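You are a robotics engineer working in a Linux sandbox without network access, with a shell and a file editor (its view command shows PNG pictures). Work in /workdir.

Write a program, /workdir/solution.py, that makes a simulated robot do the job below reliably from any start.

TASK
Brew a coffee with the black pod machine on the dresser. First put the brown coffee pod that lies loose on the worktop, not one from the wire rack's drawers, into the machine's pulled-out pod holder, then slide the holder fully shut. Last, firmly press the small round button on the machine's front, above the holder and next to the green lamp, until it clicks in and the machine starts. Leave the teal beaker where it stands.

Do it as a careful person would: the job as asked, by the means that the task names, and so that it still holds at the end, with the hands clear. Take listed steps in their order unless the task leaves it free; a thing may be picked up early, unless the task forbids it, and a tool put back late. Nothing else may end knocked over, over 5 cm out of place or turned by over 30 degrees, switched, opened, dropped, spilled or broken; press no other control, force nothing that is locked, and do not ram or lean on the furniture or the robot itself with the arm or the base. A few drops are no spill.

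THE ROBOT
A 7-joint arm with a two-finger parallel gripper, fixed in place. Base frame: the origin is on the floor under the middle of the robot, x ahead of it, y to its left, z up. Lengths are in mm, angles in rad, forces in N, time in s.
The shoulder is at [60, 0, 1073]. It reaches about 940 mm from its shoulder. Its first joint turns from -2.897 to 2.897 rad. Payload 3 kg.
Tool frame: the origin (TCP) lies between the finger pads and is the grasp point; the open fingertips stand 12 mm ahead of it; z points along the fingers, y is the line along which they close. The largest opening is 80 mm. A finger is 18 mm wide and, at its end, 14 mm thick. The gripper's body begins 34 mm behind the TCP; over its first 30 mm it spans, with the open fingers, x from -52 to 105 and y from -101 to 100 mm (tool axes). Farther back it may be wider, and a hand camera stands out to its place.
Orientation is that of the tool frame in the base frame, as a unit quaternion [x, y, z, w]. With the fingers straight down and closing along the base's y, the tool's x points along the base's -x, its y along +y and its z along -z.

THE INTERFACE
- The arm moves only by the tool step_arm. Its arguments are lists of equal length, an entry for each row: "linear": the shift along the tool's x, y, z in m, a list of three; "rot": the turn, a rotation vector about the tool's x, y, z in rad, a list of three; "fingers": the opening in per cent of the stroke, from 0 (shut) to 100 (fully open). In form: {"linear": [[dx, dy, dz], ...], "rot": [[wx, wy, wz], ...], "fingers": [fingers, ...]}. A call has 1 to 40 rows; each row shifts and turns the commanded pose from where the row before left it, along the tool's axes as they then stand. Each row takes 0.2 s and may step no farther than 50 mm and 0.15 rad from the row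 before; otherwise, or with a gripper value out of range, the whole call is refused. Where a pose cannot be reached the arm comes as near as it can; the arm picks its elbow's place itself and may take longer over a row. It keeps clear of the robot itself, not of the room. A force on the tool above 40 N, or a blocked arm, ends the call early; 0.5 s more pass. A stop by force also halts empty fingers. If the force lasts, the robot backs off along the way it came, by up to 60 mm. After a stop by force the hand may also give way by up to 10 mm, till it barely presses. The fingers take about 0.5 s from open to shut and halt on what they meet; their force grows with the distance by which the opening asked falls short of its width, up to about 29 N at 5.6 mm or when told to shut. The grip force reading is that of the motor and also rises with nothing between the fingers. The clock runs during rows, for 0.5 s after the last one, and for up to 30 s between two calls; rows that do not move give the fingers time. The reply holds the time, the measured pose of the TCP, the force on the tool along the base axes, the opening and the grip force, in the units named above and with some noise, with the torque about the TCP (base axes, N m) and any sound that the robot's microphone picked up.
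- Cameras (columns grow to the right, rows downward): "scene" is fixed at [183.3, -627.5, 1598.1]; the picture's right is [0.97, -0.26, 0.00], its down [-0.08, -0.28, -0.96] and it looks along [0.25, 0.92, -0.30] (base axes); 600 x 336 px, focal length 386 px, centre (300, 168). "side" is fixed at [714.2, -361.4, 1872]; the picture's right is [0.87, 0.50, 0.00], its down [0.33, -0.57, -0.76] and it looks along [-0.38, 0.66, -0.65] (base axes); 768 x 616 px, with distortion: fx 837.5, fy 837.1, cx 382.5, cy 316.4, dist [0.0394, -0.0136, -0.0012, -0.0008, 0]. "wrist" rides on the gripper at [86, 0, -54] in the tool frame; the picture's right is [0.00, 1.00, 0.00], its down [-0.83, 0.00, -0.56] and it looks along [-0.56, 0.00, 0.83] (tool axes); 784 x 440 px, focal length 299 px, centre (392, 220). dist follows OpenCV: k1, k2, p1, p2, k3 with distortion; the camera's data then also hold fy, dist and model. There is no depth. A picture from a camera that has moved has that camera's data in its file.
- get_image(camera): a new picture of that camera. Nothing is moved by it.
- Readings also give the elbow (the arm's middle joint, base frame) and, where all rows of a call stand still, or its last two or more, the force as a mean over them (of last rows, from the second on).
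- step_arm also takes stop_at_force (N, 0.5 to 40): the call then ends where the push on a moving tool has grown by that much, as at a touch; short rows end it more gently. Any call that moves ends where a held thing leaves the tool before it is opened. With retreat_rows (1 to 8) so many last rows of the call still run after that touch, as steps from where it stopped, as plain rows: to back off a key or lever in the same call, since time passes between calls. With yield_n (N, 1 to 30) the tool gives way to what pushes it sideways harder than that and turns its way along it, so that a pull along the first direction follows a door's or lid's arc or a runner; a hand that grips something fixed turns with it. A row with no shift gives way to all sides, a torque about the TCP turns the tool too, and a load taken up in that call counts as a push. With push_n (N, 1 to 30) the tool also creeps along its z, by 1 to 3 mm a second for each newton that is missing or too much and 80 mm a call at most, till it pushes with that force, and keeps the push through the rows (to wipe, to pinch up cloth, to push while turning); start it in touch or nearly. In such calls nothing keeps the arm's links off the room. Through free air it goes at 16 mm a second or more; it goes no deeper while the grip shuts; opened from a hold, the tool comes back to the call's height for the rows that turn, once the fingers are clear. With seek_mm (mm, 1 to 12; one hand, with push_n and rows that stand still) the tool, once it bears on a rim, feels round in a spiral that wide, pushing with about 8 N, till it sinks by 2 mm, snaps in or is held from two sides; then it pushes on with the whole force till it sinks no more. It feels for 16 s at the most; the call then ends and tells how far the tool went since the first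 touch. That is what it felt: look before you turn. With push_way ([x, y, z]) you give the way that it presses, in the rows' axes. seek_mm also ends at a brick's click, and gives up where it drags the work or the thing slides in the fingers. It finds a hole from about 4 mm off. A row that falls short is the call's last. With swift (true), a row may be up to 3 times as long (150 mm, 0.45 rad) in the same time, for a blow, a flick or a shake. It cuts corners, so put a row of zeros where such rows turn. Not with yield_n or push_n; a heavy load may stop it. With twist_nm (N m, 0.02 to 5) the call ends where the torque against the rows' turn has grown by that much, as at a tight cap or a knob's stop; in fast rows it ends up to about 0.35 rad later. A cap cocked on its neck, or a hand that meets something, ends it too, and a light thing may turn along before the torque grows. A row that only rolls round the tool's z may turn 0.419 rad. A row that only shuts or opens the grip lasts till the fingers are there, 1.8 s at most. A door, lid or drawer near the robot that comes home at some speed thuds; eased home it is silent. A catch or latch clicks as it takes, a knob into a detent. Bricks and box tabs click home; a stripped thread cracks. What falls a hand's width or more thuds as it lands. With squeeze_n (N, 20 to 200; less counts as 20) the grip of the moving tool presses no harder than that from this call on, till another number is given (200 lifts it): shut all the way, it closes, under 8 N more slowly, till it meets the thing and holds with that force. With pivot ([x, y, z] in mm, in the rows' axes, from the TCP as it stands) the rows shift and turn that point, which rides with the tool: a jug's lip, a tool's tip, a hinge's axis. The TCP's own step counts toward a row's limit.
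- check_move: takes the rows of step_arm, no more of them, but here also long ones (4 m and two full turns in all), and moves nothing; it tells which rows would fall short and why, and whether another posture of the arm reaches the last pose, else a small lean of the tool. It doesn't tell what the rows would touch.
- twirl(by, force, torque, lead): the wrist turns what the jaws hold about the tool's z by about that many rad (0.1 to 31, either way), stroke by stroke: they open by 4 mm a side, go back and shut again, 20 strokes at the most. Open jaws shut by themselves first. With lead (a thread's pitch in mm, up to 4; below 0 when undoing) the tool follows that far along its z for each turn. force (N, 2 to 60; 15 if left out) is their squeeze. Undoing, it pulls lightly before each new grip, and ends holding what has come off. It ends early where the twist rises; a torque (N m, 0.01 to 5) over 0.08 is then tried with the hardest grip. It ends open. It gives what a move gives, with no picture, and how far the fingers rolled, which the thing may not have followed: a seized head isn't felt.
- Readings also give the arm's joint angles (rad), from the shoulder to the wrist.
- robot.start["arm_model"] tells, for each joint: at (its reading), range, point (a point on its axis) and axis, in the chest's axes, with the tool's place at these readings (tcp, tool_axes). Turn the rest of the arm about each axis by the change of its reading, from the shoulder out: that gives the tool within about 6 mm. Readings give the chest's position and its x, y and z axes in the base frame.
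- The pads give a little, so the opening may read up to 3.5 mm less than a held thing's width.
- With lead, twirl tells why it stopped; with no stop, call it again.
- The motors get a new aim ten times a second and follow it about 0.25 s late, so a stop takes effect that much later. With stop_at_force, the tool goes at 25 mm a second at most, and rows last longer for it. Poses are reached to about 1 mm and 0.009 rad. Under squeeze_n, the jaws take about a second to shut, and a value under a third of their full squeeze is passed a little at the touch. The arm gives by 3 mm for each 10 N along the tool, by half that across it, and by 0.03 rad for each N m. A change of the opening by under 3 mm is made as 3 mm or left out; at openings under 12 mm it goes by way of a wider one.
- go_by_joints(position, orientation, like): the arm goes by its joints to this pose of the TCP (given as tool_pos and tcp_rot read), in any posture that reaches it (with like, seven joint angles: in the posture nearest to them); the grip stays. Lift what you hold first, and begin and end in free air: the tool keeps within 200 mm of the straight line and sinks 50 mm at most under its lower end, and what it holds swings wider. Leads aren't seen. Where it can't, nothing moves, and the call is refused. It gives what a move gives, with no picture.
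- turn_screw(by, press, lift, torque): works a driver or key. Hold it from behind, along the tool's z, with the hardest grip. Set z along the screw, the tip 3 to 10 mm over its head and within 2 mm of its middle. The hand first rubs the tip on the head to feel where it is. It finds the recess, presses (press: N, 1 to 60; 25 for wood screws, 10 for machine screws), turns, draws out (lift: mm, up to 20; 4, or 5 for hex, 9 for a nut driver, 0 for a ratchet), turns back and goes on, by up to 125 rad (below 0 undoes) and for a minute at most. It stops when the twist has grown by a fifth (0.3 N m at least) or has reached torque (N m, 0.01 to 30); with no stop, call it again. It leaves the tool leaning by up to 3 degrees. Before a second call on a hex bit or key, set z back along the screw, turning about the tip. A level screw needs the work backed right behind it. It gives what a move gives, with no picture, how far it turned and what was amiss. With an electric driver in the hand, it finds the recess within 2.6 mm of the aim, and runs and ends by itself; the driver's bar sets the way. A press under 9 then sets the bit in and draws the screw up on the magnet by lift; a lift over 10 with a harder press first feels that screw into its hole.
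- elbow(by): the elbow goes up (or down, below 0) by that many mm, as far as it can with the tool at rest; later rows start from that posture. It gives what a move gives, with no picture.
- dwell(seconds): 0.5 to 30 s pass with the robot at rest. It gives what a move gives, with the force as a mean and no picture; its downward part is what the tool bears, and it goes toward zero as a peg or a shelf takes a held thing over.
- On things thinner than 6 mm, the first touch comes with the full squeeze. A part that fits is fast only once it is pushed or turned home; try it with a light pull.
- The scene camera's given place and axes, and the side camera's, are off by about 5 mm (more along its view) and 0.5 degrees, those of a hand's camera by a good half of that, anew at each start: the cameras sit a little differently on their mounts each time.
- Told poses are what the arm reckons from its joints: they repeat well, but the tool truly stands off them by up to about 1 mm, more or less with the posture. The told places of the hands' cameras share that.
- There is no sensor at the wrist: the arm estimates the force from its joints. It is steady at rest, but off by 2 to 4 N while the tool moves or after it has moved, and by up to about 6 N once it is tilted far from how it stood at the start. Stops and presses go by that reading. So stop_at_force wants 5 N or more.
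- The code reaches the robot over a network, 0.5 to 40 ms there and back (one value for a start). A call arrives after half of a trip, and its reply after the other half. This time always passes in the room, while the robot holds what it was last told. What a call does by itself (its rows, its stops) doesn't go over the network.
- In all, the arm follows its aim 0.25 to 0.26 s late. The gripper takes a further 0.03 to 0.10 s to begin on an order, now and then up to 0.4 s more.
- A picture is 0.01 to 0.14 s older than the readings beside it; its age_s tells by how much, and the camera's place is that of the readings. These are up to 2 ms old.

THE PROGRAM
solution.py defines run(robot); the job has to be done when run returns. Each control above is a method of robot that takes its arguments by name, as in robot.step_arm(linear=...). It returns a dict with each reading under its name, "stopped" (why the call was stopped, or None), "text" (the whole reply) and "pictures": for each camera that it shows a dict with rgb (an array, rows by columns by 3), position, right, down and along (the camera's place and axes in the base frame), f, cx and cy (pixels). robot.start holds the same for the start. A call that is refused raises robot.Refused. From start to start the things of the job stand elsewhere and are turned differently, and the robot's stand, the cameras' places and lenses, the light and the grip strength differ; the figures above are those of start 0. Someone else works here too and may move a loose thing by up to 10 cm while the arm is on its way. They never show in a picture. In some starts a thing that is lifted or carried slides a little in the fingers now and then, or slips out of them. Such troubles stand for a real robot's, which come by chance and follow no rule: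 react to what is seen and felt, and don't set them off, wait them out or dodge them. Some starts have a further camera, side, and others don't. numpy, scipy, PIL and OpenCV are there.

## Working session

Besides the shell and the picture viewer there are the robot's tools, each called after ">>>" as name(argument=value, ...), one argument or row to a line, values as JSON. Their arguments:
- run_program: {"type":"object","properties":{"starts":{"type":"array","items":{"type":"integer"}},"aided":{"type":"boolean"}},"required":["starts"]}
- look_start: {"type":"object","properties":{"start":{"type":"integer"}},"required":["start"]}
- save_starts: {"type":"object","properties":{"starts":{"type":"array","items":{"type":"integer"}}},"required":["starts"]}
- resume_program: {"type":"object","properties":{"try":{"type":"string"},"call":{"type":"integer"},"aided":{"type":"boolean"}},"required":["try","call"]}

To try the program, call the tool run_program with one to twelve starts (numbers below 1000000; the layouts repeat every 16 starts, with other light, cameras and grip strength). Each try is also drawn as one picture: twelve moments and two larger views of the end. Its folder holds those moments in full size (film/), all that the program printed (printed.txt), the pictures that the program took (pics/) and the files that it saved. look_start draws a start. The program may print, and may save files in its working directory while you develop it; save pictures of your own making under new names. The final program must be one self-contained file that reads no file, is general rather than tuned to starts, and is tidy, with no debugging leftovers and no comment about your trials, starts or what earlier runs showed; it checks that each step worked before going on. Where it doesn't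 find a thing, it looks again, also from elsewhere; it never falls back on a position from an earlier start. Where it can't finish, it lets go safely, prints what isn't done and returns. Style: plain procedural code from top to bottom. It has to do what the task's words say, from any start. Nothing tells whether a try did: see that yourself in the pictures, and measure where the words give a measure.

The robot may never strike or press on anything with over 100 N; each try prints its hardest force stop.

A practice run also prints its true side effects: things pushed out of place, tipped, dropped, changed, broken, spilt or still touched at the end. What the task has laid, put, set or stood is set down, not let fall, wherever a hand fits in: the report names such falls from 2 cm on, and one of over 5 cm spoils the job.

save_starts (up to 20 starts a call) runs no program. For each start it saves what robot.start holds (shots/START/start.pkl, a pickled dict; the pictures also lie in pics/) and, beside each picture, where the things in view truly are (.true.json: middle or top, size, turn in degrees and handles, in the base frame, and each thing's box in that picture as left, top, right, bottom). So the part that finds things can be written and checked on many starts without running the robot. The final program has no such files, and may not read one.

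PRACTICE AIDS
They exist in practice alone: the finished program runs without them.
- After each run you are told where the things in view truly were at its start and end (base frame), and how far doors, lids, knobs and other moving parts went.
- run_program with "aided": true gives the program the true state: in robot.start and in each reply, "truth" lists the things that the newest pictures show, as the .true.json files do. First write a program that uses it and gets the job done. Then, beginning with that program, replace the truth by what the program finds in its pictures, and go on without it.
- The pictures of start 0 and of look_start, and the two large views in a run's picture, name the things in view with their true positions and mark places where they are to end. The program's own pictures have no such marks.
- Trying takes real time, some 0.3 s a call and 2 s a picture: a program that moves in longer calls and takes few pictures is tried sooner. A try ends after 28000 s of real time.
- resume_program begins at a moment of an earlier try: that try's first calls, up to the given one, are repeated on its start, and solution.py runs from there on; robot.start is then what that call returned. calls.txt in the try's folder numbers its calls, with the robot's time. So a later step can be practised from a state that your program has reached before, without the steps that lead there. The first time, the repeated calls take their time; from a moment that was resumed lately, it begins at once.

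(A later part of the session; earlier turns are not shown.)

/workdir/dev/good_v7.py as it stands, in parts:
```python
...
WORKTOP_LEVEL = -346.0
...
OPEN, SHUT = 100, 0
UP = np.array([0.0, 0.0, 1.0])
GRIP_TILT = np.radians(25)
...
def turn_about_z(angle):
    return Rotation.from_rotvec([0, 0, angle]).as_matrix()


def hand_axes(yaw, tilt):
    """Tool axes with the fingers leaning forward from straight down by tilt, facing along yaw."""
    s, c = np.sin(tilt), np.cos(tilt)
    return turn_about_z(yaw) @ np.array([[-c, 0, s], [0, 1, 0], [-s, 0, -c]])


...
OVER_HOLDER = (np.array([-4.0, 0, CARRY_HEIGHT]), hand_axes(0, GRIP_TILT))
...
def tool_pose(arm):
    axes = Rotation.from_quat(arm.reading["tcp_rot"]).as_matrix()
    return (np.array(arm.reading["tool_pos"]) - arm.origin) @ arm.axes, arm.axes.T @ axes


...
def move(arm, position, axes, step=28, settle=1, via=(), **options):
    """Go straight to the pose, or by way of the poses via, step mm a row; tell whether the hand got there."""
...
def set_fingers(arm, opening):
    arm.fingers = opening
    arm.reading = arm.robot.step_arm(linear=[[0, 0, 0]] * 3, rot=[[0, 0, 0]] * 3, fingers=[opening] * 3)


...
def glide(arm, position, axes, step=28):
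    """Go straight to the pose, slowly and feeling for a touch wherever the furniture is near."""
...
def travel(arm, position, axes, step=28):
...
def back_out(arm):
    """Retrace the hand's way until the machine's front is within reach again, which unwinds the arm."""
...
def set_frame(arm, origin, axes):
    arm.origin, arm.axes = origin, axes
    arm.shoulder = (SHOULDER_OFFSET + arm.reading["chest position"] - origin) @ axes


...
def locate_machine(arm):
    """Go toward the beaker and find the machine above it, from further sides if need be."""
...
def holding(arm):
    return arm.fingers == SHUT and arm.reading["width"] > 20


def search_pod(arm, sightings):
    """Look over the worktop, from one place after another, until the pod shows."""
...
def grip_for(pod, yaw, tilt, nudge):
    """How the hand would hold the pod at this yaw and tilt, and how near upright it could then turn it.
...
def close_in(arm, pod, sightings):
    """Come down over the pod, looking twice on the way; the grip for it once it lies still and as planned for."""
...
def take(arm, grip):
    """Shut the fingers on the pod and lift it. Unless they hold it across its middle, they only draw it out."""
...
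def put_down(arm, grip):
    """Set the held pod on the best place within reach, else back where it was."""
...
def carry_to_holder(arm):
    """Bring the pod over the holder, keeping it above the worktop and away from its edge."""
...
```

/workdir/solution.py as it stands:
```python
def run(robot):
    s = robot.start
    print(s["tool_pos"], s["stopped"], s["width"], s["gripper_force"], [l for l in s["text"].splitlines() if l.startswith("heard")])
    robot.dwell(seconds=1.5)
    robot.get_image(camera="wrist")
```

View /workdir/c1.png

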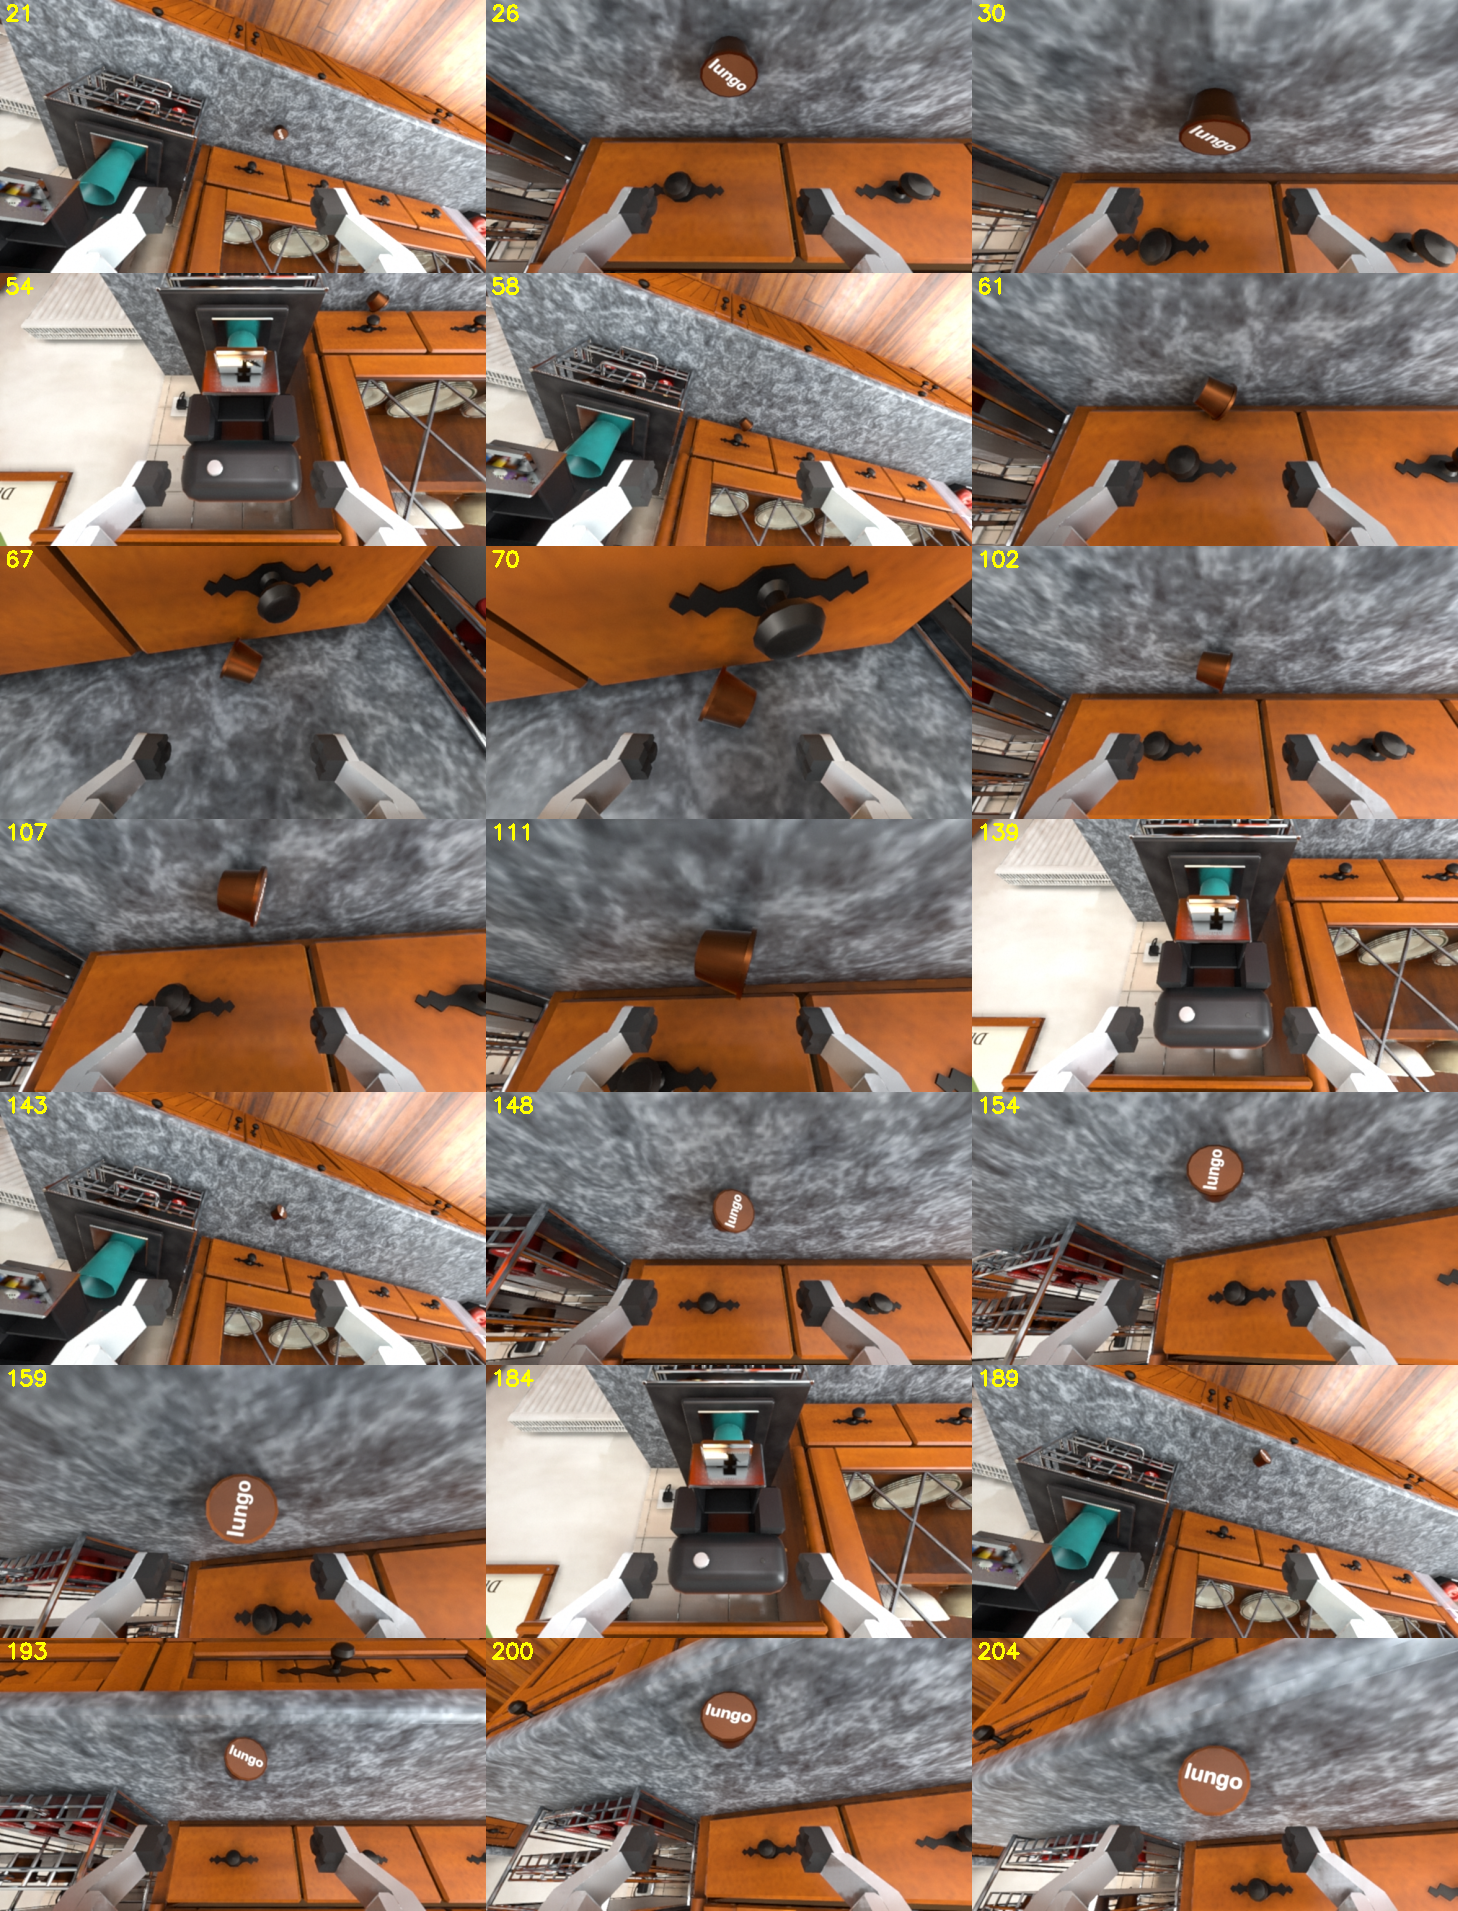

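```bash
cd /workdir; cat dev/drop.py dev/throw.py; for d in runs/*; do if [ -s $d/printed.txt ] && grep -q -i -E "drop|throw|slip|landed" $d/printed.txt; then echo $d $(wc -l < $d/printed.txt); fi; done | tail -40
```

```text
# ---- DEV HARNESS: lets the pod go at a random row of the carry, to exercise the recovery
import random
_move, _carry = move, carry_to_holder
_count = [0]
def _truth(arm):
    out = []
    for cam in ("scene", "side"):
        try: r = arm.robot.get_image(camera=cam)
        except Exception: continue
        for t in r.get("truth", []):
            if t["name"] == "coffee pod":
                c = (np.array(t["centre"]) - arm.origin) @ arm.axes
                if not (abs(c[1]) < 115 and c[0] > 20 and -330 < c[2] < -200):
                    out.append((c.round().tolist(), t.get("tilt")))
    return out[:1]

def move(arm, position, axes, step=28, settle=1, via=(), **options):
    if not via or _count[0] >= 5:
        return _move(arm, position, axes, step, settle, via, **options)
    _count[0] += 1
    poses = through(tool_pose(arm), [*via, (position, axes)], step, 0.12)
    k = random.randrange(8, len(poses) - 1)
    rows = rows_for(tool_pose(arm), poses[:k + 3], SHUT)
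    rows["fingers"][k:] = [OPEN] * len(rows["fingers"][k:])
    arm.reading = arm.robot.step_arm(**rows)
    arm.fingers = OPEN
    arm.reading = arm.robot.dwell(seconds=3)
    print("DROP", poses[k][0].round().tolist(), _truth(arm))
    return False

_load = load_pod
def load_pod(arm):
    while True:
        before = _count[0]
        if _load(arm): return True
        if _count[0] - before < 2 or _count[0] >= 6: return False
def shut_holder(arm): return True
def start_machine(arm): return True
_run = run
def run(robot):
    _run(robot)
    print("\n" * 700 + " " * 1400 + "END")

# ---- DEV HARNESS: pick with the pod further forward on the pads, carry, tell where a slipped pod ends
def run(robot):
    arm = SimpleNamespace(robot=robot, reading=robot.start, heard="", fingers=OPEN, mount=np.zeros(3), slide=0.0, failed_grips=[], trail=[])
    set_frame(arm, np.array([726., -30, 1256]), np.eye(3))
    def where():
        r = robot.get_image(camera="wrist")
        return [(np.array(t["centre"]) - arm.origin, t.get("tilt")) for t in r.get("truth", []) if t["name"] == "coffee pod" and abs(t["centre"][1] + 30) > 140]
    p, axes = tool_pose(arm)
    centre = where()[0][0]
    yaw = np.arctan2(-axes[0, 1], axes[1, 1])
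    grip = grip_for(SimpleNamespace(centre=centre, axis=UP), yaw, GRIP_TILT, None)
    grip.spot = grip.spot - turn_about_z(yaw) @ [AHEAD, 0, 0]
    print("from", centre, (p - centre).round(1), np.degrees(yaw).round())
    ok = take(arm, grip) and carry_to_holder(arm)
    print(ok, tool_pose(arm)[0].round(), arm.reading["stopped"])
    if not ok:
        robot.dwell(seconds=2); set_fingers(arm, OPEN)
        travel(arm, [-120, 300, -120], hand_axes(0, -0.1))
        print(where())
runs/016_start200 55
runs/016_start201 128
runs/016_start202 43
runs/016_start203 29
runs/016_start204 71
runs/016_start205 78
runs/016_start208 172
runs/016_start212 91
runs/017_start224 782
runs/017_start226 744
runs/017_start228 809
runs/017_start230 714
runs/017_start231 794
runs/017_start233 734
runs/017_start237 922
runs/017_start238 801
runs/025_start400 748
runs/025_start401 775
runs/025_start402 899
runs/025_start404 757
runs/025_start407 781
runs/025_start412 721
runs/025_start413 753
runs/025_start414 727
runs/036_start501 774
runs/036_start503 738
runs/036_start505 723
runs/036_start506 768
```

>>> resume_program(
  try="046_start4007",
  call=185,
)

```text
start 4007: the program ran to its end; ended at 216 s after 2 calls; force stops 0; side effects: coffee pod h7 is still touched; picture: runs/048_start4007/film.png
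truly, at the start (base frame, mm): coffee pod middle [658.0, 83.0, 925.0], turned 46.0 degrees; coffee machine holder top [626.0, -280.0, 1256.0], turned 180.0 degrees; pod holder middle [614.0, -280.0, 1268.0], slid to 85.0 (shut 0.0, open 85.0); coffee button middle [667.0, -310.0, 1344.0], slid to -0.0 (shut 0.0, open 3.0)
truly, at the end (base frame, mm): coffee pod middle [626.0, 71.0, 960.0], turned 167.0 degrees; coffee machine holder top [626.0, -280.0, 1256.0], turned 180.0 degrees; pod holder middle [614.0, -280.0, 1268.0], slid to 85.0 (shut 0.0, open 85.0); coffee button middle [667.0, -310.0, 1344.0], slid to -0.0 (shut 0.0, open 3.0); tea light drawer middle [878.0, 28.0, 984.0], slid to -0.0 (shut 0.0, open 205.0); saucer middle [903.0, 38.0, 1105.0], turned -86.0 degrees; saucer middle [903.0, 38.0, 1111.0], turned -85.0 degrees; coffee pod middle [750.0, -210.0, 1022.0], turned -180.0 degrees; saucer middle [903.0, 38.0, 1118.0], turned -84.0 degrees; saucer middle [903.0, 38.0, 1124.0], turned -82.0 degrees; clothes peg drawer middle [878.0, 283.0, 984.0], slid to 0.0 (shut 0.0, open 205.0); coffee pod middle [680.0, -280.0, 1022.0], turned -180.0 degrees; cake plate middle [928.0, 253.0, 1105.0], turned -87.0 degrees; coffee pod middle [750.0, -280.0, 1022.0], turned -180.0 degrees; cake plate middle [928.0, 253.0, 1111.0], turned -85.0 degrees; cake plate middle [928.0, 253.0, 1116.0], turned -84.0 degrees
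truly, parts that move: pod holder slides from 0 (shut) to 85 (open) mm: 85 at the start, 85 to 85 on the way, 85 at the end; coffee button slides from 0 (shut) to 3 (open) mm: -0 at the start, -0 to -0 on the way, -0 at the end; upper pod drawer slides from 0 (shut) to 200 (open) mm: 0 at the start, 0 to 0 on the way, 0 at the end; tea light drawer slides from 0 (shut) to 205 (open) mm: 0 at the start, 0 to 0 on the way, -0 at the end; battery drawer slides from 0 (shut) to 394 (open) mm: 0 at the start, 0 to 0 on the way, 0 at the end; clothes peg drawer slides from 0 (shut) to 205 (open) mm: 0 at the start, 0 to 0 on the way, 0 at the end; right china cupboard door turns from 0 (shut) to 100 (open) degrees: 0 at the start, 0 to 0 on the way, 0 at the end
[627.1, 71.2, 976.5] None 44.2 42.8 []
```

```bash
cd /workdir; cat dev/resume13.py; ls dev; grep -h DROP runs/0{16,17,25,36}_*/printed.txt | head -70; grep -l "AHEAD" runs/*/solution.py | while read f; do d=$(dirname $f); echo $d $(grep -h "^AHEAD" $f); cat $d/printed.txt; done
```

```text
# ---- DEV HARNESS
def locate_machine(arm):
    here = np.array(arm.reading["tool_pos"])
    o, yaw = min(FRAMES, key=lambda f: np.linalg.norm(np.array(f[2]) - (here - f[0]) @ turn_about_z(np.radians(f[1] + 180))))[:2]
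    set_frame(arm, np.array(o, float), turn_about_z(np.radians(yaw + 180)))
    set_fingers(arm, OPEN)
    travel(arm, [-130, 60, 140], hand_axes(-0.25, np.radians(30)))
    calibrated_look(arm); calibrated_look(arm)
    ok = survey_machine(arm, turning=True)
    if arm.slide > 6: pull_holder_out(arm)
    return ok
def shut_holder(arm): return True
def start_machine(arm): return True
FRAMES = [((528, -75, 1256), 135, (-38, 425, -270))]
aided1.py
base.py
build.py
cache.pkl
cache.py
common.py
drop.py
flick.py
forearm.py
good_v6.py
good_v7.py
mont.py
peek.py
probe.py
resume.py
resume13.py
runio.py
sol_test.py
t1.py
t10.py
t11.py
t12.py
t13.py
t14.py
t15.py
t16.py
t17.py
t18.py
t19.py
t2.py
t20.py
t21.py
t22.py
t23.py
t24.py
t25.py
t26.py
t27.py
t28.py
t3.py
t30.py
t31.py
t4.py
t5.py
t6.py
t7.py
t8.py
t9.py
throw.py
v1.py
v2.py
v3.py
v4.py
v5.py
v6.py
vis.py
DROP 50 265 430 [(array([  57.,  308., -326.]), 75)]
DROP 85 290 200 [(array([  57.,  288., -330.]), 0)]
DROP 50 330 200 [(array([  32.,  331., -330.]), 0)]
DROP 50 265 360 [(array([  48.,  279., -330.]), 0)]
DROP 50 330 200 [(array([  55.,  351., -330.]), 0)]
DROP 50 330 200 [(array([  76.,  399., -330.]), 0)]
DROP 50 265 280 [(array([ -12.,  189., -330.]), 180)]
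DROP 50 330 200 [(array([  95.,  471., -330.]), 180)]
DROP 50 265 120 [(array([ -18.,  306., -331.]), 180)]
DROP 50 265 360 [(array([ 111.,  207., -331.]), 180)]
DROP 50 265 430 [(array([ 126.,  257., -331.]), 180)]
DROP 50 330 200 [(array([ -41.,  340., -331.]), 180)]
DROP 50 330 200 [(array([  23.,  332., -331.]), 0)]
DROP 85 290 200 [(array([  71.,  312., -331.]), 0)]
DROP 50 265 280 [(array([  12.,  280., -327.]), 75)]
DROP 50 265 200 [(array([  -3.,  204., -331.]), 180)]
DROP 50 265 280 [(array([  53.,  266., -330.]), 0)]
DROP 85 290 360 [(array([  73.,  366., -326.]), 75)]
DROP 50 265 280 [(array([-125.,  237., -331.]), 175)]
DROP 50 265 120 [(array([  -2.,  346., -330.]), 180)]
DROP 85 290 120 [(array([ 102.,  295., -330.]), 0)]
DROP 110 420 160 [(array([ 107.,  416., -330.]), 0)]
DROP 110 420 160 [(array([  92.,  484., -330.]), 180)]
DROP 110 260 160 [(array([  56.,  220., -330.]), 180)]
DROP 20 300 430 [(array([   9.,  337., -326.]), 75)]
DROP -28 70 430 [(array([ -95.,   99., -326.]), 75)]
DROP 20 300 200 [(array([  36.,  280., -331.]), 0)]
DROP 20 300 300 [(array([ -31.,  236., -331.]), 180)]
DROP -28 110 430 [(array([ -454.,   784., -1237.]), 75)]
DROP 20 300 300 [(array([  47.,  200., -331.]), 180)]
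DROP 20 300 430 [(array([  41.,  228., -331.]), 180)]
DROP -28 70 430 []
DROP -28 70 430 [(array([ -567.,   666., -1240.]), 180)]
DROP 110 420 160 [(array([ 101.,  351., -330.]), 180)]
DROP -28 70 430 [(array([ -60.,   62., -326.]), 75)]
DROP 20 300 430 [(array([  19.,  304., -330.]), 0)]
DROP 20 300 430 [(array([  18.,  341., -326.]), 75)]
DROP 20 300 430 [(array([  25.,  253., -326.]), 75)]
DROP 20 300 300 [(array([  52.,  454., -330.]), 180)]
DROP 110 260 160 [(array([ -61.,  438., -325.]), 75)]
DROP -28 110 430 [(array([ -82.,  102., -325.]), 75)]
DROP 20 300 300 [(array([  27.,  244., -329.]), 180)]
DROP -28 70 430 [(array([ -73.,   73., -325.]), 75)]
DROP 20 300 200 [(array([  -6.,  377., -329.]), 180)]
DROP -28 70 430 [(array([  17.,  297., -329.]), 0)]
DROP -28 70 430 [(array([  23.,  309., -329.]), 0)]
DROP -28 70 430 [(array([  27.,  266., -325.]), 75)]
DROP 20 300 300 [(array([  10.,  391., -329.]), 180)]
DROP 20 300 300 [(array([  11.,  315., -329.]), 0)]
DROP [20.0, 300.0, 84.0] [([28.0, 226.0, -331.0], 0)]
DROP [-28.0, 105.0, 84.0] [([-25.0, 100.0, -331.0], 0)]
DROP [20.0, 300.0, 84.0] [([-35.0, 297.0, -330.0], 180)]
DROP [-12.0, 200.0, 84.0] [([-40.0, 293.0, -330.0], 180)]
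DROP [20.0, 300.0, 2.0] [([-42.0, 287.0, -330.0], 180)]
DROP [-20.0, 40.0, 84.0] []
DROP [-28.0, 105.0, 84.0] [([-36.0, 60.0, -326.0], 75)]
DROP [20.0, 300.0, -27.0] [([24.0, 305.0, -330.0], 0)]
DROP [-21.0, 171.0, 72.0] [([59.0, 216.0, -330.0], 180)]
DROP [20.0, 300.0, 57.0] [([117.0, 218.0, -331.0], 180)]
DROP [-28.0, 150.0, 84.0] [([4.0, 182.0, -326.0], 75)]
DROP [12.0, 275.0, 84.0] [([15.0, 284.0, -330.0], 0)]
DROP [20.0, 300.0, 30.0] [([15.0, 296.0, -330.0], 0)]
DROP [4.0, 250.0, 84.0] [([-91.0, 265.0, -330.0], 180)]
DROP [-28.0, 105.0, 84.0] [([-28.0, 98.0, -330.0], 0)]
DROP [-28.0, 82.0, 84.0] [([-619.0, -606.0, -1241.0], 0)]
DROP [-28.0, 105.0, 84.0] [([-96.0, 71.0, -330.0], 0)]
DROP [20.0, 300.0, -25.0] [([41.0, 268.0, -330.0], 0)]
DROP [20.0, 300.0, 57.0] [([84.0, 829.0, -330.0], 180)]
DROP [-7.0, 217.0, 2.0] [([-14.0, 224.0, -331.0], 0)]
DROP [-20.0, 40.0, 84.0] [([-120.0, 300.0, -331.0], 180)]
runs/045_start3023 AHEAD = 4
from [ -60.  282. -331.] [ 1.3 -0.1 58.1] 9.0
DBG width 44.6
DBG travel failed [  20.  300. -271.] stopped in row 5: the held thing left the tool; the commanded pose is now the measured one [  20.  300. -271.]
DBG carry ended 20 84.0 [  20.  300. -271.] 0.0 stopped in row 5: the held thing left the tool; the commanded pose is now the measured one
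False [  20.  300. -271.] stopped in row 5: the held thing left the tool; the commanded pose is now the measured one
[(array([ -23.,  289., -327.]), 75)]
```

```bash
cd /workdir; cat > dev/deep.py <<'E'


# ---- DEV HARNESS: pick with a deeper grip, carry, and tell how the pod sits in the fingers
def run(robot):
    arm = SimpleNamespace(robot=robot, reading=robot.start, heard="", fingers=OPEN, mount=np.zeros(3), slide=0.0, failed_grips=[], trail=[])
    here = np.array(arm.reading["tool_pos"])
    set_frame(arm, np.array(FRAME[0], float), turn_about_z(np.radians(FRAME[1] + 180)))
    def where():
        r = robot.get_image(camera="wrist")
        out = [((np.array(t["centre"]) - arm.origin) @ arm.axes, t.get("tilt")) for t in r.get("truth", []) if t["name"] == "coffee pod"]
        return [o for o in out if not (abs(o[0][1]) < 115 and o[0][0] > 20 and -330 < o[0][2] < -200)]
    def tell(tag):
        p, axes = tool_pose(arm)
        print(tag, round(arm.reading["time"], 1), p.round(), arm.reading["width"], arm.reading["stopped"], [(((c - p) @ axes).round(1), t) for c, t in where()])
    p, axes = tool_pose(arm)
    centre = where()[0][0]
    yaw = np.arctan2(-axes[0, 1], axes[1, 1])
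    grip = grip_for(SimpleNamespace(centre=centre, axis=UP), yaw, GRIP_TILT, None)
    grip.spot = grip.spot + DEEPER * grip.axes[:, 2]
    ok = take(arm, grip)
    tell("taken")
    ok = ok and carry_to_holder(arm)
    tell("carried")
    for k in range(4):
        if holding(arm):
            move(arm, [20, 300, 84], OVER_HOLDER[1], via=[([-28, 60, 84], OVER_HOLDER[1]), ([-28, 150, 84], OVER_HOLDER[1])][:2 * (k == 0)]) and move(arm, [20, 300, -200], OVER_HOLDER[1])
            tell("again")
    if not holding(arm):
        robot.dwell(seconds=2); set_fingers(arm, OPEN)
        travel(arm, [-120, 300, -120], hand_axes(0, -0.1))
        print(where())
E
(cat dev/good_v7.py dev/deep.py; echo 'FRAME=((570,245,1256),-135); DEEPER=8') > solution.py
```

```text
(no output)
```

>>> resume_program(
  try="046_start4011",
  call=35,
  aided=true,
)

```text
start 4011: the program ran to its end; ended at 46 s after 16 calls; force stops 0; side effects: none; picture: runs/049_start4011/film.png
truly, at the start (base frame, mm): coffee pod middle [158.0, 506.0, 925.0], turned -166.0 degrees; coffee machine holder top [570.0, 245.0, 1256.0], turned -135.0 degrees; pod holder middle [561.0, 236.0, 1268.0], slid to 85.0 (shut 0.0, open 85.0); coffee button middle [620.0, 253.0, 1344.0], slid to -0.0 (shut 0.0, open 3.0)
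truly, at the end (base frame, mm): coffee pod middle [281.0, 454.0, 925.0], turned -170.0 degrees; coffee machine holder top [570.0, 245.0, 1256.0], turned -135.0 degrees; pod holder middle [561.0, 236.0, 1268.0], slid to 85.0 (shut 0.0, open 85.0); coffee button middle [620.0, 253.0, 1344.0], slid to -0.0 (shut 0.0, open 3.0); coffee pod middle [559.0, 332.0, 939.0], turned -135.0 degrees; espresso beaker middle [629.0, 304.0, 1154.0], turned -135.0 degrees; coffee pod middle [608.0, 283.0, 1022.0], turned -135.0 degrees; coffee pod middle [608.0, 382.0, 939.0], turned -135.0 degrees; saucer middle [541.0, 665.0, 1124.0], turned -37.0 degrees; saucer middle [541.0, 665.0, 1118.0], turned -39.0 degrees; coffee pod middle [608.0, 283.0, 939.0], turned -135.0 degrees; saucer middle [541.0, 665.0, 1111.0], turned -40.0 degrees; saucer middle [541.0, 665.0, 1105.0], turned -41.0 degrees; tea light drawer middle [531.0, 641.0, 984.0], slid to 0.0 (shut 0.0, open 205.0); coffee pod middle [658.0, 332.0, 1022.0], turned -135.0 degrees; coffee pod middle [658.0, 233.0, 1022.0], turned -135.0 degrees
truly, parts that move: pod holder slides from 0 (shut) to 85 (open) mm: 85 at the start, 85 to 85 on the way, 85 at the end; coffee button slides from 0 (shut) to 3 (open) mm: -0 at the start, -0 to -0 on the way, -0 at the end; upper pod drawer slides from 0 (shut) to 200 (open) mm: 0 at the start, 0 to 0 on the way, 0 at the end; battery drawer slides from 0 (shut) to 394 (open) mm: 0 at the start, 0 to 0 on the way, 0 at the end; clothes peg drawer slides from 0 (shut) to 205 (open) mm: 0 at the start, 0 to 0 on the way, 0 at the end; tea light drawer slides from 0 (shut) to 205 (open) mm: 0 at the start, 0 to 0 on the way, 0 at the end
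taken 37.2 [ -91.  391. -276.] 45.4 None [(array([6.6, 0.8, 7.7]), 1)]
carried 38.7 [ -15.  329. -273.] 0.0 stopped in row 5: the held thing left the tool; the commanded pose is now the measured one [(array([61. , 25.4, 35.1]), 0)]
[(array([ -56.56854249,  352.13917703, -331.        ]), 0)]
```

```bash
cd /workdir; cp dev/good_v7.py solution.py; for d in runs/*; do if grep -q "held thing left" $d/printed.txt 2>/dev/null; then echo "== $d"; grep -A3 -B1 "held thing left" $d/printed.txt | grep -v "^--" | cut -c1-150 | sed 's/the held thing left the tool; the commanded pose is now the measured one/LEFT/' | head -14; fi; done | head -150
```

```text
== runs/005_start11
lift tcp [-106.84  475.95  985.2 ] F [ 0.42  0.28 -0.7 ] w 44.5 [] [('ee pod', [-107.0, 476.0, 968.0], 0, None), ('holder', [-13.0, 0.0, 1268.0], None
up tcp [ -61.87  270.19 1345.4 ] F [ 0.07  0.49 -0.5 ] w 0.0 ['heard: thud', 'stopped in row 12: the held thing left the tool; the commanded pose is n
front tcp [ -60.39   -0.57 1344.2 ] F [ 0.57  0.71 -0.3 ] w 0.0 ['heard: thud'] [('ee pod', [-334.0, 327.0, 19.0], 76, None), ('holder', [-13.0, 0.0, 
over tcp [  -2.83   -0.28 1340.7 ] F [ 0.28  1.56 -1.3 ] w 0.0 [] [('ee pod', [-334.0, 327.0, 19.0], 76, None), ('holder', [-13.0, 0.0, 1268.0], None,
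low tcp [  -4.81    0.85 1312.  ] F [-0.07  0.78 -0.8 ] w 0.0 [] [('ee pod', [-334.0, 327.0, 19.0], 76, None), ('holder', [-13.0, 0.0, 1268.0], None, 
== runs/006_start11
 29.0 tcp [  50.84  290.27 1149.8 ] w 44.5 32.4 [] [([51.0, 290.0, 1133.0], 0)]
 30.2 tcp [  49.78  290.62 1195.7 ] w 0.0 25.0 ['heard: thud', 'stopped in row 4: the held thing left the tool; the commande'] [([75.0, 399.0, 937.0],
 31.2 tcp [  49.71  290.55 1195.2 ] w 0.0 25.6 ['heard: thud'] [([-332.0, 528.0, 90.0], 85)]
 32.2 tcp [  49.71  290.55 1195.2 ] w 0.0 25.1 ['heard: thud'] [([-313.0, 1033.0, 22.0], 70)]
 33.3 tcp [  49.71  290.55 1195.2 ] w 0.0 24.9 [] [([-400.0, 942.0, 19.0], 75)]
== runs/008_start0
DBG width 44.5
DBG carry ended [  50.  265. -269.] 0.0 stopped in row 7: LEFT
DBG fits [0.47 0.71 0.63 0.6  0.62]
DBG fits [0.02 0.03 0.04 0.05 0.02]
DBG found [ -49.5  255.1 -331. ] [ 0.  0. -1.] 0.71
== runs/011_start109
DBG width 44.4
DBG travel failed [  50.  265. -271.] False stopped in row 12: LEFT [  50.  264. -
DBG carry ended 50 88.0 [  50.  264. -272.] 0.0 stopped in row 12: LEFT
DBG fits [0.87 0.66 0.69 0.88 0.88]
DBG found [  54.4  254.6 -331. ] [0. 0. 1.] 0.87
DBG grip [-20.  25.  25.   0.] 0.9
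== runs/017_start233
DBG put 400 120.0
DBG travel failed [ -11.  401. -270.] False stopped in row 13: LEFT [ -28.  406. -
DBG down [-16.2   4.5  40.6] 0.0
DBG travel failed [-170  600   70] True None [-170.  300.   71.]
DBG seated [12.89  1.    0.  ] 0.08
== runs/017_start238
DBG put 330 150.0
DBG travel failed [ -12.  330. -269.] False stopped in row 11: LEFT [ -13.  325. -
DBG down [-0.6 -4.7 42. ] 0.0
DBG found [  41.3  283.7 -327.1] [0.85 0.46 0.26] 0.65
DBG grip [29. 12. 25. 62.] 0 7.8
== runs/018_start300
DBG width 44.3
DBG travel failed [-28. 150.  84.] False stopped in row 4: LEFT [  0. 239.  33.]
DBG carry ended 20 0 [  0. 239.  33.] 0.0 stopped in row 4: LEFT
DBG travel failed [-170  420   70] True None [-189. -120.   69.]
DBG travel failed [-170  600   70] True None [-170.  301.   68.]
DBG seated [13.12  1.    0.  ] 0.0
== runs/018_start311
DBG width 44.5
DBG travel failed [-28. 150.  84.] False stopped in row 5: LEFT [ -6. 217.  85.]
DBG carry ended 20 84.0 [ -6. 217.  85.] 0.0 stopped in row 5: LEFT
DBG found [  51.1  150.9 -327.1] [ 0.95 -0.19  0.26] 0.55
DBG travel failed [  -9.  151. -227.] True None [-171.  170.   70.]
DBG found [  51.2  150.8 -327.1] [ 0.95 -0.19  0.26] 0.55
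== runs/025_start401
DBG put 330 90.0
DBG travel failed [ -10.  338. -273.] stopped in row 7: LEFT [ -29.  309. -275.]
DBG down [-19.4 -29.   42.4] 0.0
DBG found [ -41.3  283.1 -327.1] [-0.5  -0.82  0.26] 0.93
DBG grip [ 60.  25. -48.   2.] None 4.4 0
== runs/025_start412
DBG width 44.1
DBG travel failed [  20.  300. -271.] stopped in row 7: LEFT [  19.  300. -272.]
DBG carry ended 20 0 [  19.  300. -272.] 0.0 stopped in row 7: LEFT
DBG found [  40.2  300.1 -331. ] [0. 0. 1.] 0.94
DBG grip [10. 25. 25.  0.] None 0.1 0
DBG pod [  38.4  300.8 -331. ] [0. 0. 1.] 0.97 2
== runs/025_start414
DBG put 330 150.0
DBG travel failed [ -17.  334. -273.] stopped in row 15: LEFT [ -44.  325. -273.]
DBG down [-27.1  -8.5  44.8] 0.0
DBG seated [13.58  2.    0.  ] 0.06
DBG seated [13.58  2.    0.  ] 0.06
== runs/036_start503
DBG put 0.0 430.0 105.0
DBG travel failed [  -0.  432. -280.] stopped in row 13: LEFT [  -3.  436. -278.]
DBG down [-3.   4.8 37.2] 0.0
DBG machine [ 39.36 -30.    88.07   0.     0.05] [0.79 0.75]
DBG machine [ 39.73 -29.84  87.88   0.    -0.03] [0.8  0.75]
== runs/037_start503
[622.2, 156.1, 978.7] stopped in row 13: LEFT 0.0 133.0
Traceback (most recent call last):
== runs/038_start503
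[  -3.  437. -278.] stopped in row 13: LEFT 38.0 0.1
== runs/040_start3021
[801.2, 252.7, 986.4] stopped in row 6: LEFT 0.0 17.2 []
== runs/041_start3023
[754.6, 268.6, 983.3] stopped in row 5: LEFT 0.0 31.5 []
== runs/043_start3021
DBG put [ -13.  430. -321.] [-180.   -0.] [-0.98 -0.   -0.17]
DBG travel failed [ -13.  430. -286.] stopped in row 21: LEFT [ -14.  430. -286.]
DBG put [ -12.  347. -321.] [-165.   12.] [-0.96 -0.26  0.03]
DBG down [-0.1 -0.1 -0.7] 0.0
DBG back [ -12.  347. -286.]
DBG put [   0.  350. -314.] [60. 25.] [0. 0. 1.]
DBG travel failed [   0.  350. -278.] stopped in row 18: LEFT [-63. 347.  82.]
DBG down [-62.7  -2.9 395.6] 0.0
DBG machine [ 39.64 -30.02  87.88   0.    41.28] [0.8  0.83]
DBG found [ 105.2  342.5 -327.1] [-0.96 -0.07  0.26] 0.91
DBG put [   0.  350. -314.] [60. 25.] [0. 0. 1.]
DBG travel failed [   0.  350. -278.] stopped in row 4: LEFT [   0.  350. -278.]
DBG down [ 0.1  0.  35.2] 0.0
DBG machine [ 39.27 -30.    87.9    0.    42.76] [0.79 0.84]
== runs/045_start3023
DBG width 44.6
DBG travel failed [  20.  300. -271.] stopped in row 5: LEFT [  20.  300. -271.]
DBG carry ended 20 84.0 [  20.  300. -271.] 0.0 stopped in row 5: LEFT
False [  20.  300. -271.] stopped in row 5: LEFT
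[(array([ -23.,  289., -327.]), 75)]
== runs/047_start4011
[373.3, 472.7, 1163.1] stopped in row 7: LEFT 0.0 18.8 ['heard: thud']
== runs/049_start4011
taken 37.2 [ -91.  391. -276.] 45.4 None [(array([6.6, 0.8, 7.7]), 1)]
carried 38.7 [ -15.  329. -273.] 0.0 stopped in row 5: LEFT [(array([61. , 25.4, 3
[(array([ -56.56854249,  352.13917703, -331.        ]), 0)]
```

```bash
cd /workdir; for s in 4005 4006; do echo == $s; awk '{printf "%s:%s%s ", $1,$2,substr($4,1,1)}' runs/046_start$s/calls.txt; echo; ls runs/046_start$s/pics | grep wrist.png | cut -c1-3 | tr '\n' ' '; done; python3 - <<'E'
import cv2,glob,numpy as np
ims=[]
for d in sorted(glob.glob('runs/046_*')):
    im=cv2.imread(sorted(glob.glob(d+'/pics/*_wrist.png'))[-1])[60:400,252:532].copy()
    cv2.putText(im,d[-4:],(5,20),0,0.7,(0,255,255),2); ims.append(cv2.resize(im,None,fx=.75,fy=.75))
cv2.imwrite('c2.png',np.vstack([np.hstack(ims[:6]),np.hstack(ims[6:])]))
E
```

```text
== 4005
1:2.6s 2:2.6g 3:4.4s 4:4.4g 5:5.1c 6:7.7s 7:7.7g 8:7.8c 9:9.5s 10:9.6g 11:9.6c 12:11.2s 13:11.2g 14:11.7c 15:14.1s 16:14.1g 17:16.0c 18:16.0c 19:20.0s 20:20.1g 21:20.7c 22:22.1s 23:22.1g 24:24.6s 25:26.8s 26:28.1s 27:29.8s 28:31.3s 29:31.4c 30:31.6c 31:31.6c 32:32.5s 33:32.7c 34:32.8c 35:32.9c 36:34.0s 37:34.1c 38:34.2c 39:34.3c 40:38.3s 41:38.4c 42:38.4c 43:40.6s 44:40.6g 45:40.7c 46:42.4s 47:42.5g 48:42.5c 49:44.1s 50:44.1g 51:44.4c 52:46.8s 53:46.8g 54:48.5c 55:48.6c 56:52.6s 57:52.6g 58:53.1c 59:54.5s 60:54.5g 61:57.3c 62:57.4c 63:58.9s 64:58.9g 65:60.3c 66:61.6s 67:61.6g 68:63.9s 69:66.1s 70:67.8s 71:69.6s 72:69.6c 73:69.7c 74:71.6s 75:77.6s 76:77.6g 77:78.8s 78:80.5s 79:83.4s 80:84.7s 81:86.3s 82:86.3g 83:87.9s 84:89.4s 85:90.8s 86:91.7s 87:96.0s 88:99.6s 89:101.5s 90:102.8s 91:104.8s 92:104.8c 93:106.4s 94:106.4g 95:106.5c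 96:108.2s 97:108.2g 98:108.3c 99:109.8s 100:109.9g 101:111.7s 102:113.2s 103:114.5s 104:116.9s 105:118.4s 106:120.0s 107:120.0g 108:120.0c 109:121.6s 
000 002 004 008 011 015 018 023 026 050 053 057 060 065 068 073 076 088 095 110 114 117 125 == 4006
1:2.0s 2:2.0g 3:3.8s 4:3.8g 5:4.5c 6:7.0s 7:8.5e 8:8.5g 9:8.5c 10:10.2s 11:10.2g 12:10.3c 13:11.8s 14:11.8g 15:12.4c 16:14.7s 17:14.7g 18:15.8c 19:15.9c 20:19.2s 21:19.2g 22:19.8c 23:21.1s 24:21.1g 25:23.4s 26:25.6s 27:27.1s 28:28.8s 29:28.8c 30:28.8c 31:30.6s 32:31.8s 33:33.3s 34:33.4c 35:33.4c 36:37.4s 37:37.4g 38:37.5c 39:39.2s 40:39.2g 41:39.2c 42:40.8s 43:40.8g 44:41.1c 45:43.4s 46:43.5g 47:43.9c 48:47.0s 49:47.0g 50:49.2c 51:49.3c 52:49.3c 53:49.4c 54:49.4c 55:49.4c 56:49.5c 57:49.5c 58:49.5c 59:49.6c 60:49.6c 61:49.6c 62:49.6c 63:49.6c 64:49.7c 65:51.4s 66:51.4g 67:53.1c 68:54.4s 69:54.4g 70:57.3s 71:59.4s 72:60.7s 73:62.4s 74:62.5c 75:62.5c 76:62.5c 77:62.6c 78:62.6c 79:62.6c 80:62.7c 81:62.7c 82:62.7c 83:62.8c 84:66.3s 85:68.2s 86:70.5s 87:71.8s 88:73.7s 89:74.8s 90:74.9c 91:75.0c 92:75.1c 93:76.3s 94:76.4c 95:76.5c 96:76.5c 97:78.6s 98:78.7c 99:78.8c 100:78.8c 101:81.0s 102:81.0c 103:81.1c 104:85.3s 105:85.3g 106:85.3c 107:87.0s 108:87.1g 109:87.1c 110:88.6s 111:88.6g 112:88.9c 113:91.3s 114:91.3g 115:91.7c 116:94.9s 117:94.9g 118:96.5c 119:96.6c 120:96.6c 121:100.6s 122:100.6g 123:103.9c 124:105.2s 125:105.2g 126:110.7s 127:112.8s 128:114.1s 129:115.9s 130:115.9c 131:115.9c 132:118.1s 133:120.0s 134:122.1s 135:123.4s 136:125.3s 137:126.4s 138:126.5c 139:126.6c 140:126.7c 141:127.8s 142:127.8c 143:128.0c 144:128.0c 145:130.3s 146:130.4c 147:130.5c 148:134.5s 149:138.9s 150:138.9g 151:139.0c 152:140.7s 153:140.7g 154:140.8c 155:142.3s 156:142.3g 157:142.5c 158:144.8s 159:144.8g 160:146.1c 161:146.1c 162:149.4s 163:149.5g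 164:150.0c 165:151.4s 166:151.4g 167:153.8s 168:155.9s 169:157.4s 170:159.2s 171:159.2c 172:159.2c 173:160.9s 174:166.8s 175:166.8g 176:168.0s 177:169.7s 178:172.1s 179:173.4s 180:174.9s 181:174.9g 182:176.2s 183:177.8s 184:179.1s 185:180.0s 186:184.3s 187:187.8s 188:189.7s 189:191.0s 190:192.5s 191:192.6c 192:194.1s 193:194.1g 194:194.1c 195:195.8s 196:195.9g 197:195.9c 198:197.4s 199:197.4g 200:199.1s 201:200.6s 202:201.9s 203:204.3s 204:205.8s 205:207.3s 206:207.3g 207:207.3c 208:209.0s 
000 002 004 009 012 015 019 024 027 043 046 049 053 056 074 078 119 122 125 129 132 138 142 171 174 178 181 185 189 199 206 220 223 226 234 
```

View /workdir/c2.png

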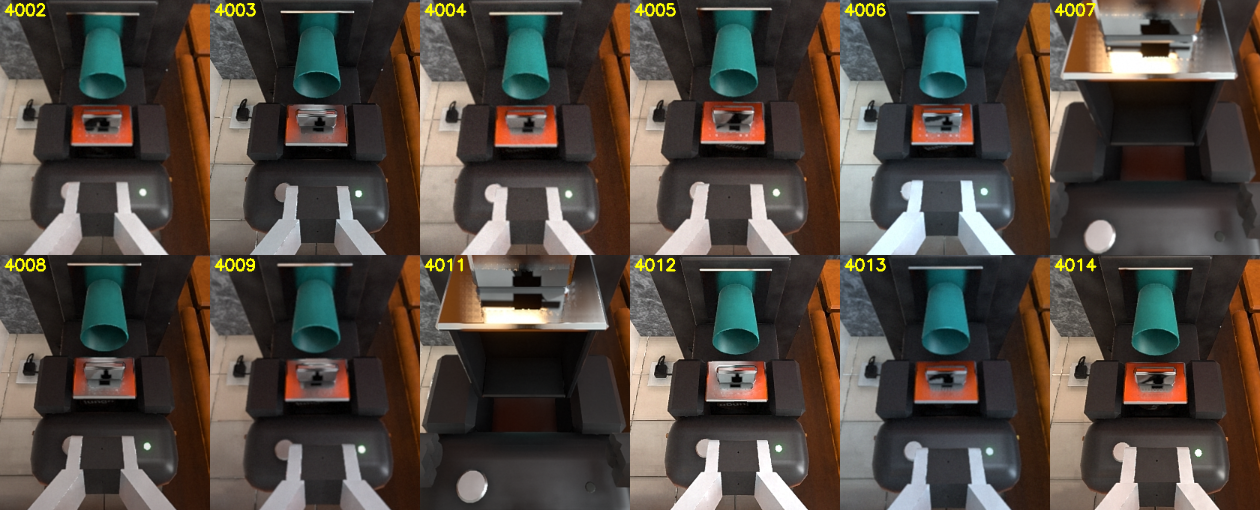

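```bash
cd /workdir; cat > dev/cycle.py <<'E'


# ---- DEV HARNESS: carries the pod to the holder and back with several grips, and tells how it falls if it slips
import random
def _pods(arm, cams):
    for cam in cams:
        try: r = arm.robot.get_image(camera=cam)
        except Exception: continue
        out = [((np.array(t["centre"]) - arm.origin) @ arm.axes, t.get("tilt")) for t in r.get("truth", []) if t["name"] == "coffee pod"]
        out = [o for o in out if not (abs(o[0][1]) < 115 and o[0][0] > 20 and -330 < o[0][2] < -200)]
        if out: return out[0]
    return None

def _cycle(arm, grip, variant):
    deeper, ahead, opening = VARIANTS[variant]
    spot = grip.spot + deeper * grip.axes[:, 2] + turn_about_z(grip.yaw) @ [ahead, 0, 0]
    glide(arm, spot + 34 * UP, grip.axes)
    move(arm, spot, grip.axes, step=8)
    set_fingers(arm, opening)
    width, t0 = arm.reading["width"], arm.reading["time"]
    held = lambda: not arm.reading["stopped"] and arm.reading["width"] > width - 3
    axes = OVER_HOLDER[1]
    glide(arm, spot + 45 * UP, grip.axes, step=10)
    if variant not in arm.seen and held():
        arm.seen.add(variant); p, r = tool_pose(arm); pod = _pods(arm, ["wrist"])
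        print("GRIP", variant, width, arm.reading["gripper_force"], pod and (((pod[0] - p) @ r).round(1), pod[1]))
    down = np.array([0, 330, spot[2]])
    legs = [([20, 300, WORKTOP_LEVEL + 75], axes, 28), ([20, 300, 0], axes, 28), ([20, 300, -100], axes, 8), ([20, 300, 0], axes, 8), (down + 20 * UP, grip.axes, 40), (down, grip.axes, 8)]
    before = spot
    for place, turn, step in legs:
        if held():
            before = tool_pose(arm)[0]
            move(arm, np.array(place, float), turn, step=step)
    if held():
        print("OK", variant, round(arm.reading["time"] - t0, 1))
        set_fingers(arm, OPEN)
        glide(arm, down + 40 * UP, grip.axes, step=20)
        grip.spot = grip.spot + (down - spot) * [1, 1, 0]
        return True
    at, t1, why = tool_pose(arm)[0], arm.reading["time"], arm.reading["stopped"]
    first = _pods(arm, ["scene"])
    arm.reading = arm.robot.dwell(seconds=4); set_fingers(arm, OPEN)
    end = _pods(arm, ["scene", "side", "wrist"])
    show = lambda o: o and (o[0].round().tolist(), o[1])
    print("SLIP", variant, "t", round(t1 - t0, 1), "from", before.round().tolist(), "hand", at.round().tolist(), "first", show(first), "end", show(end), why and why[:40])
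    arm.lost = end is not None and end[0][2] < -400
    return False

def _study(robot):
    arm = SimpleNamespace(robot=robot, reading=robot.start, heard="", fingers=OPEN, mount=np.zeros(3), slide=0.0, failed_grips=[], trail=[], seen=set(), lost=False)
    set_frame(arm, np.zeros(3), np.eye(3))
    if not locate_machine(arm): return
    quiet = slips = misses = 0
    for _ in range(14):
        sightings = []
        pod = search_pod(arm, sightings)
        grip = pod and close_in(arm, pod, sightings)
        if grip and grip.ready:
            while quiet < (4 if slips == 0 else 10) and _cycle(arm, grip, random.choice(list(VARIANTS))):
                quiet += 1
            if quiet >= (4 if slips == 0 else 10) or arm.lost or slips >= 5: return
            quiet, slips = 0, slips + 1
        elif grip and take(arm, grip) and not put_down(arm, grip):
            return
        set_fingers(arm, OPEN)
        back_out(arm)
        misses = 0 if grip else misses + 1
        if misses == 2: return

def run(robot):
    _study(robot)
    print("\n" * 700 + " " * 1400 + "END")
E
(cat dev/good_v7.py dev/cycle.py; echo 'VARIANTS={"d8":(8,0,0),"d14":(14,0,0)}') > solution.py
```

```text
(no output)
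```

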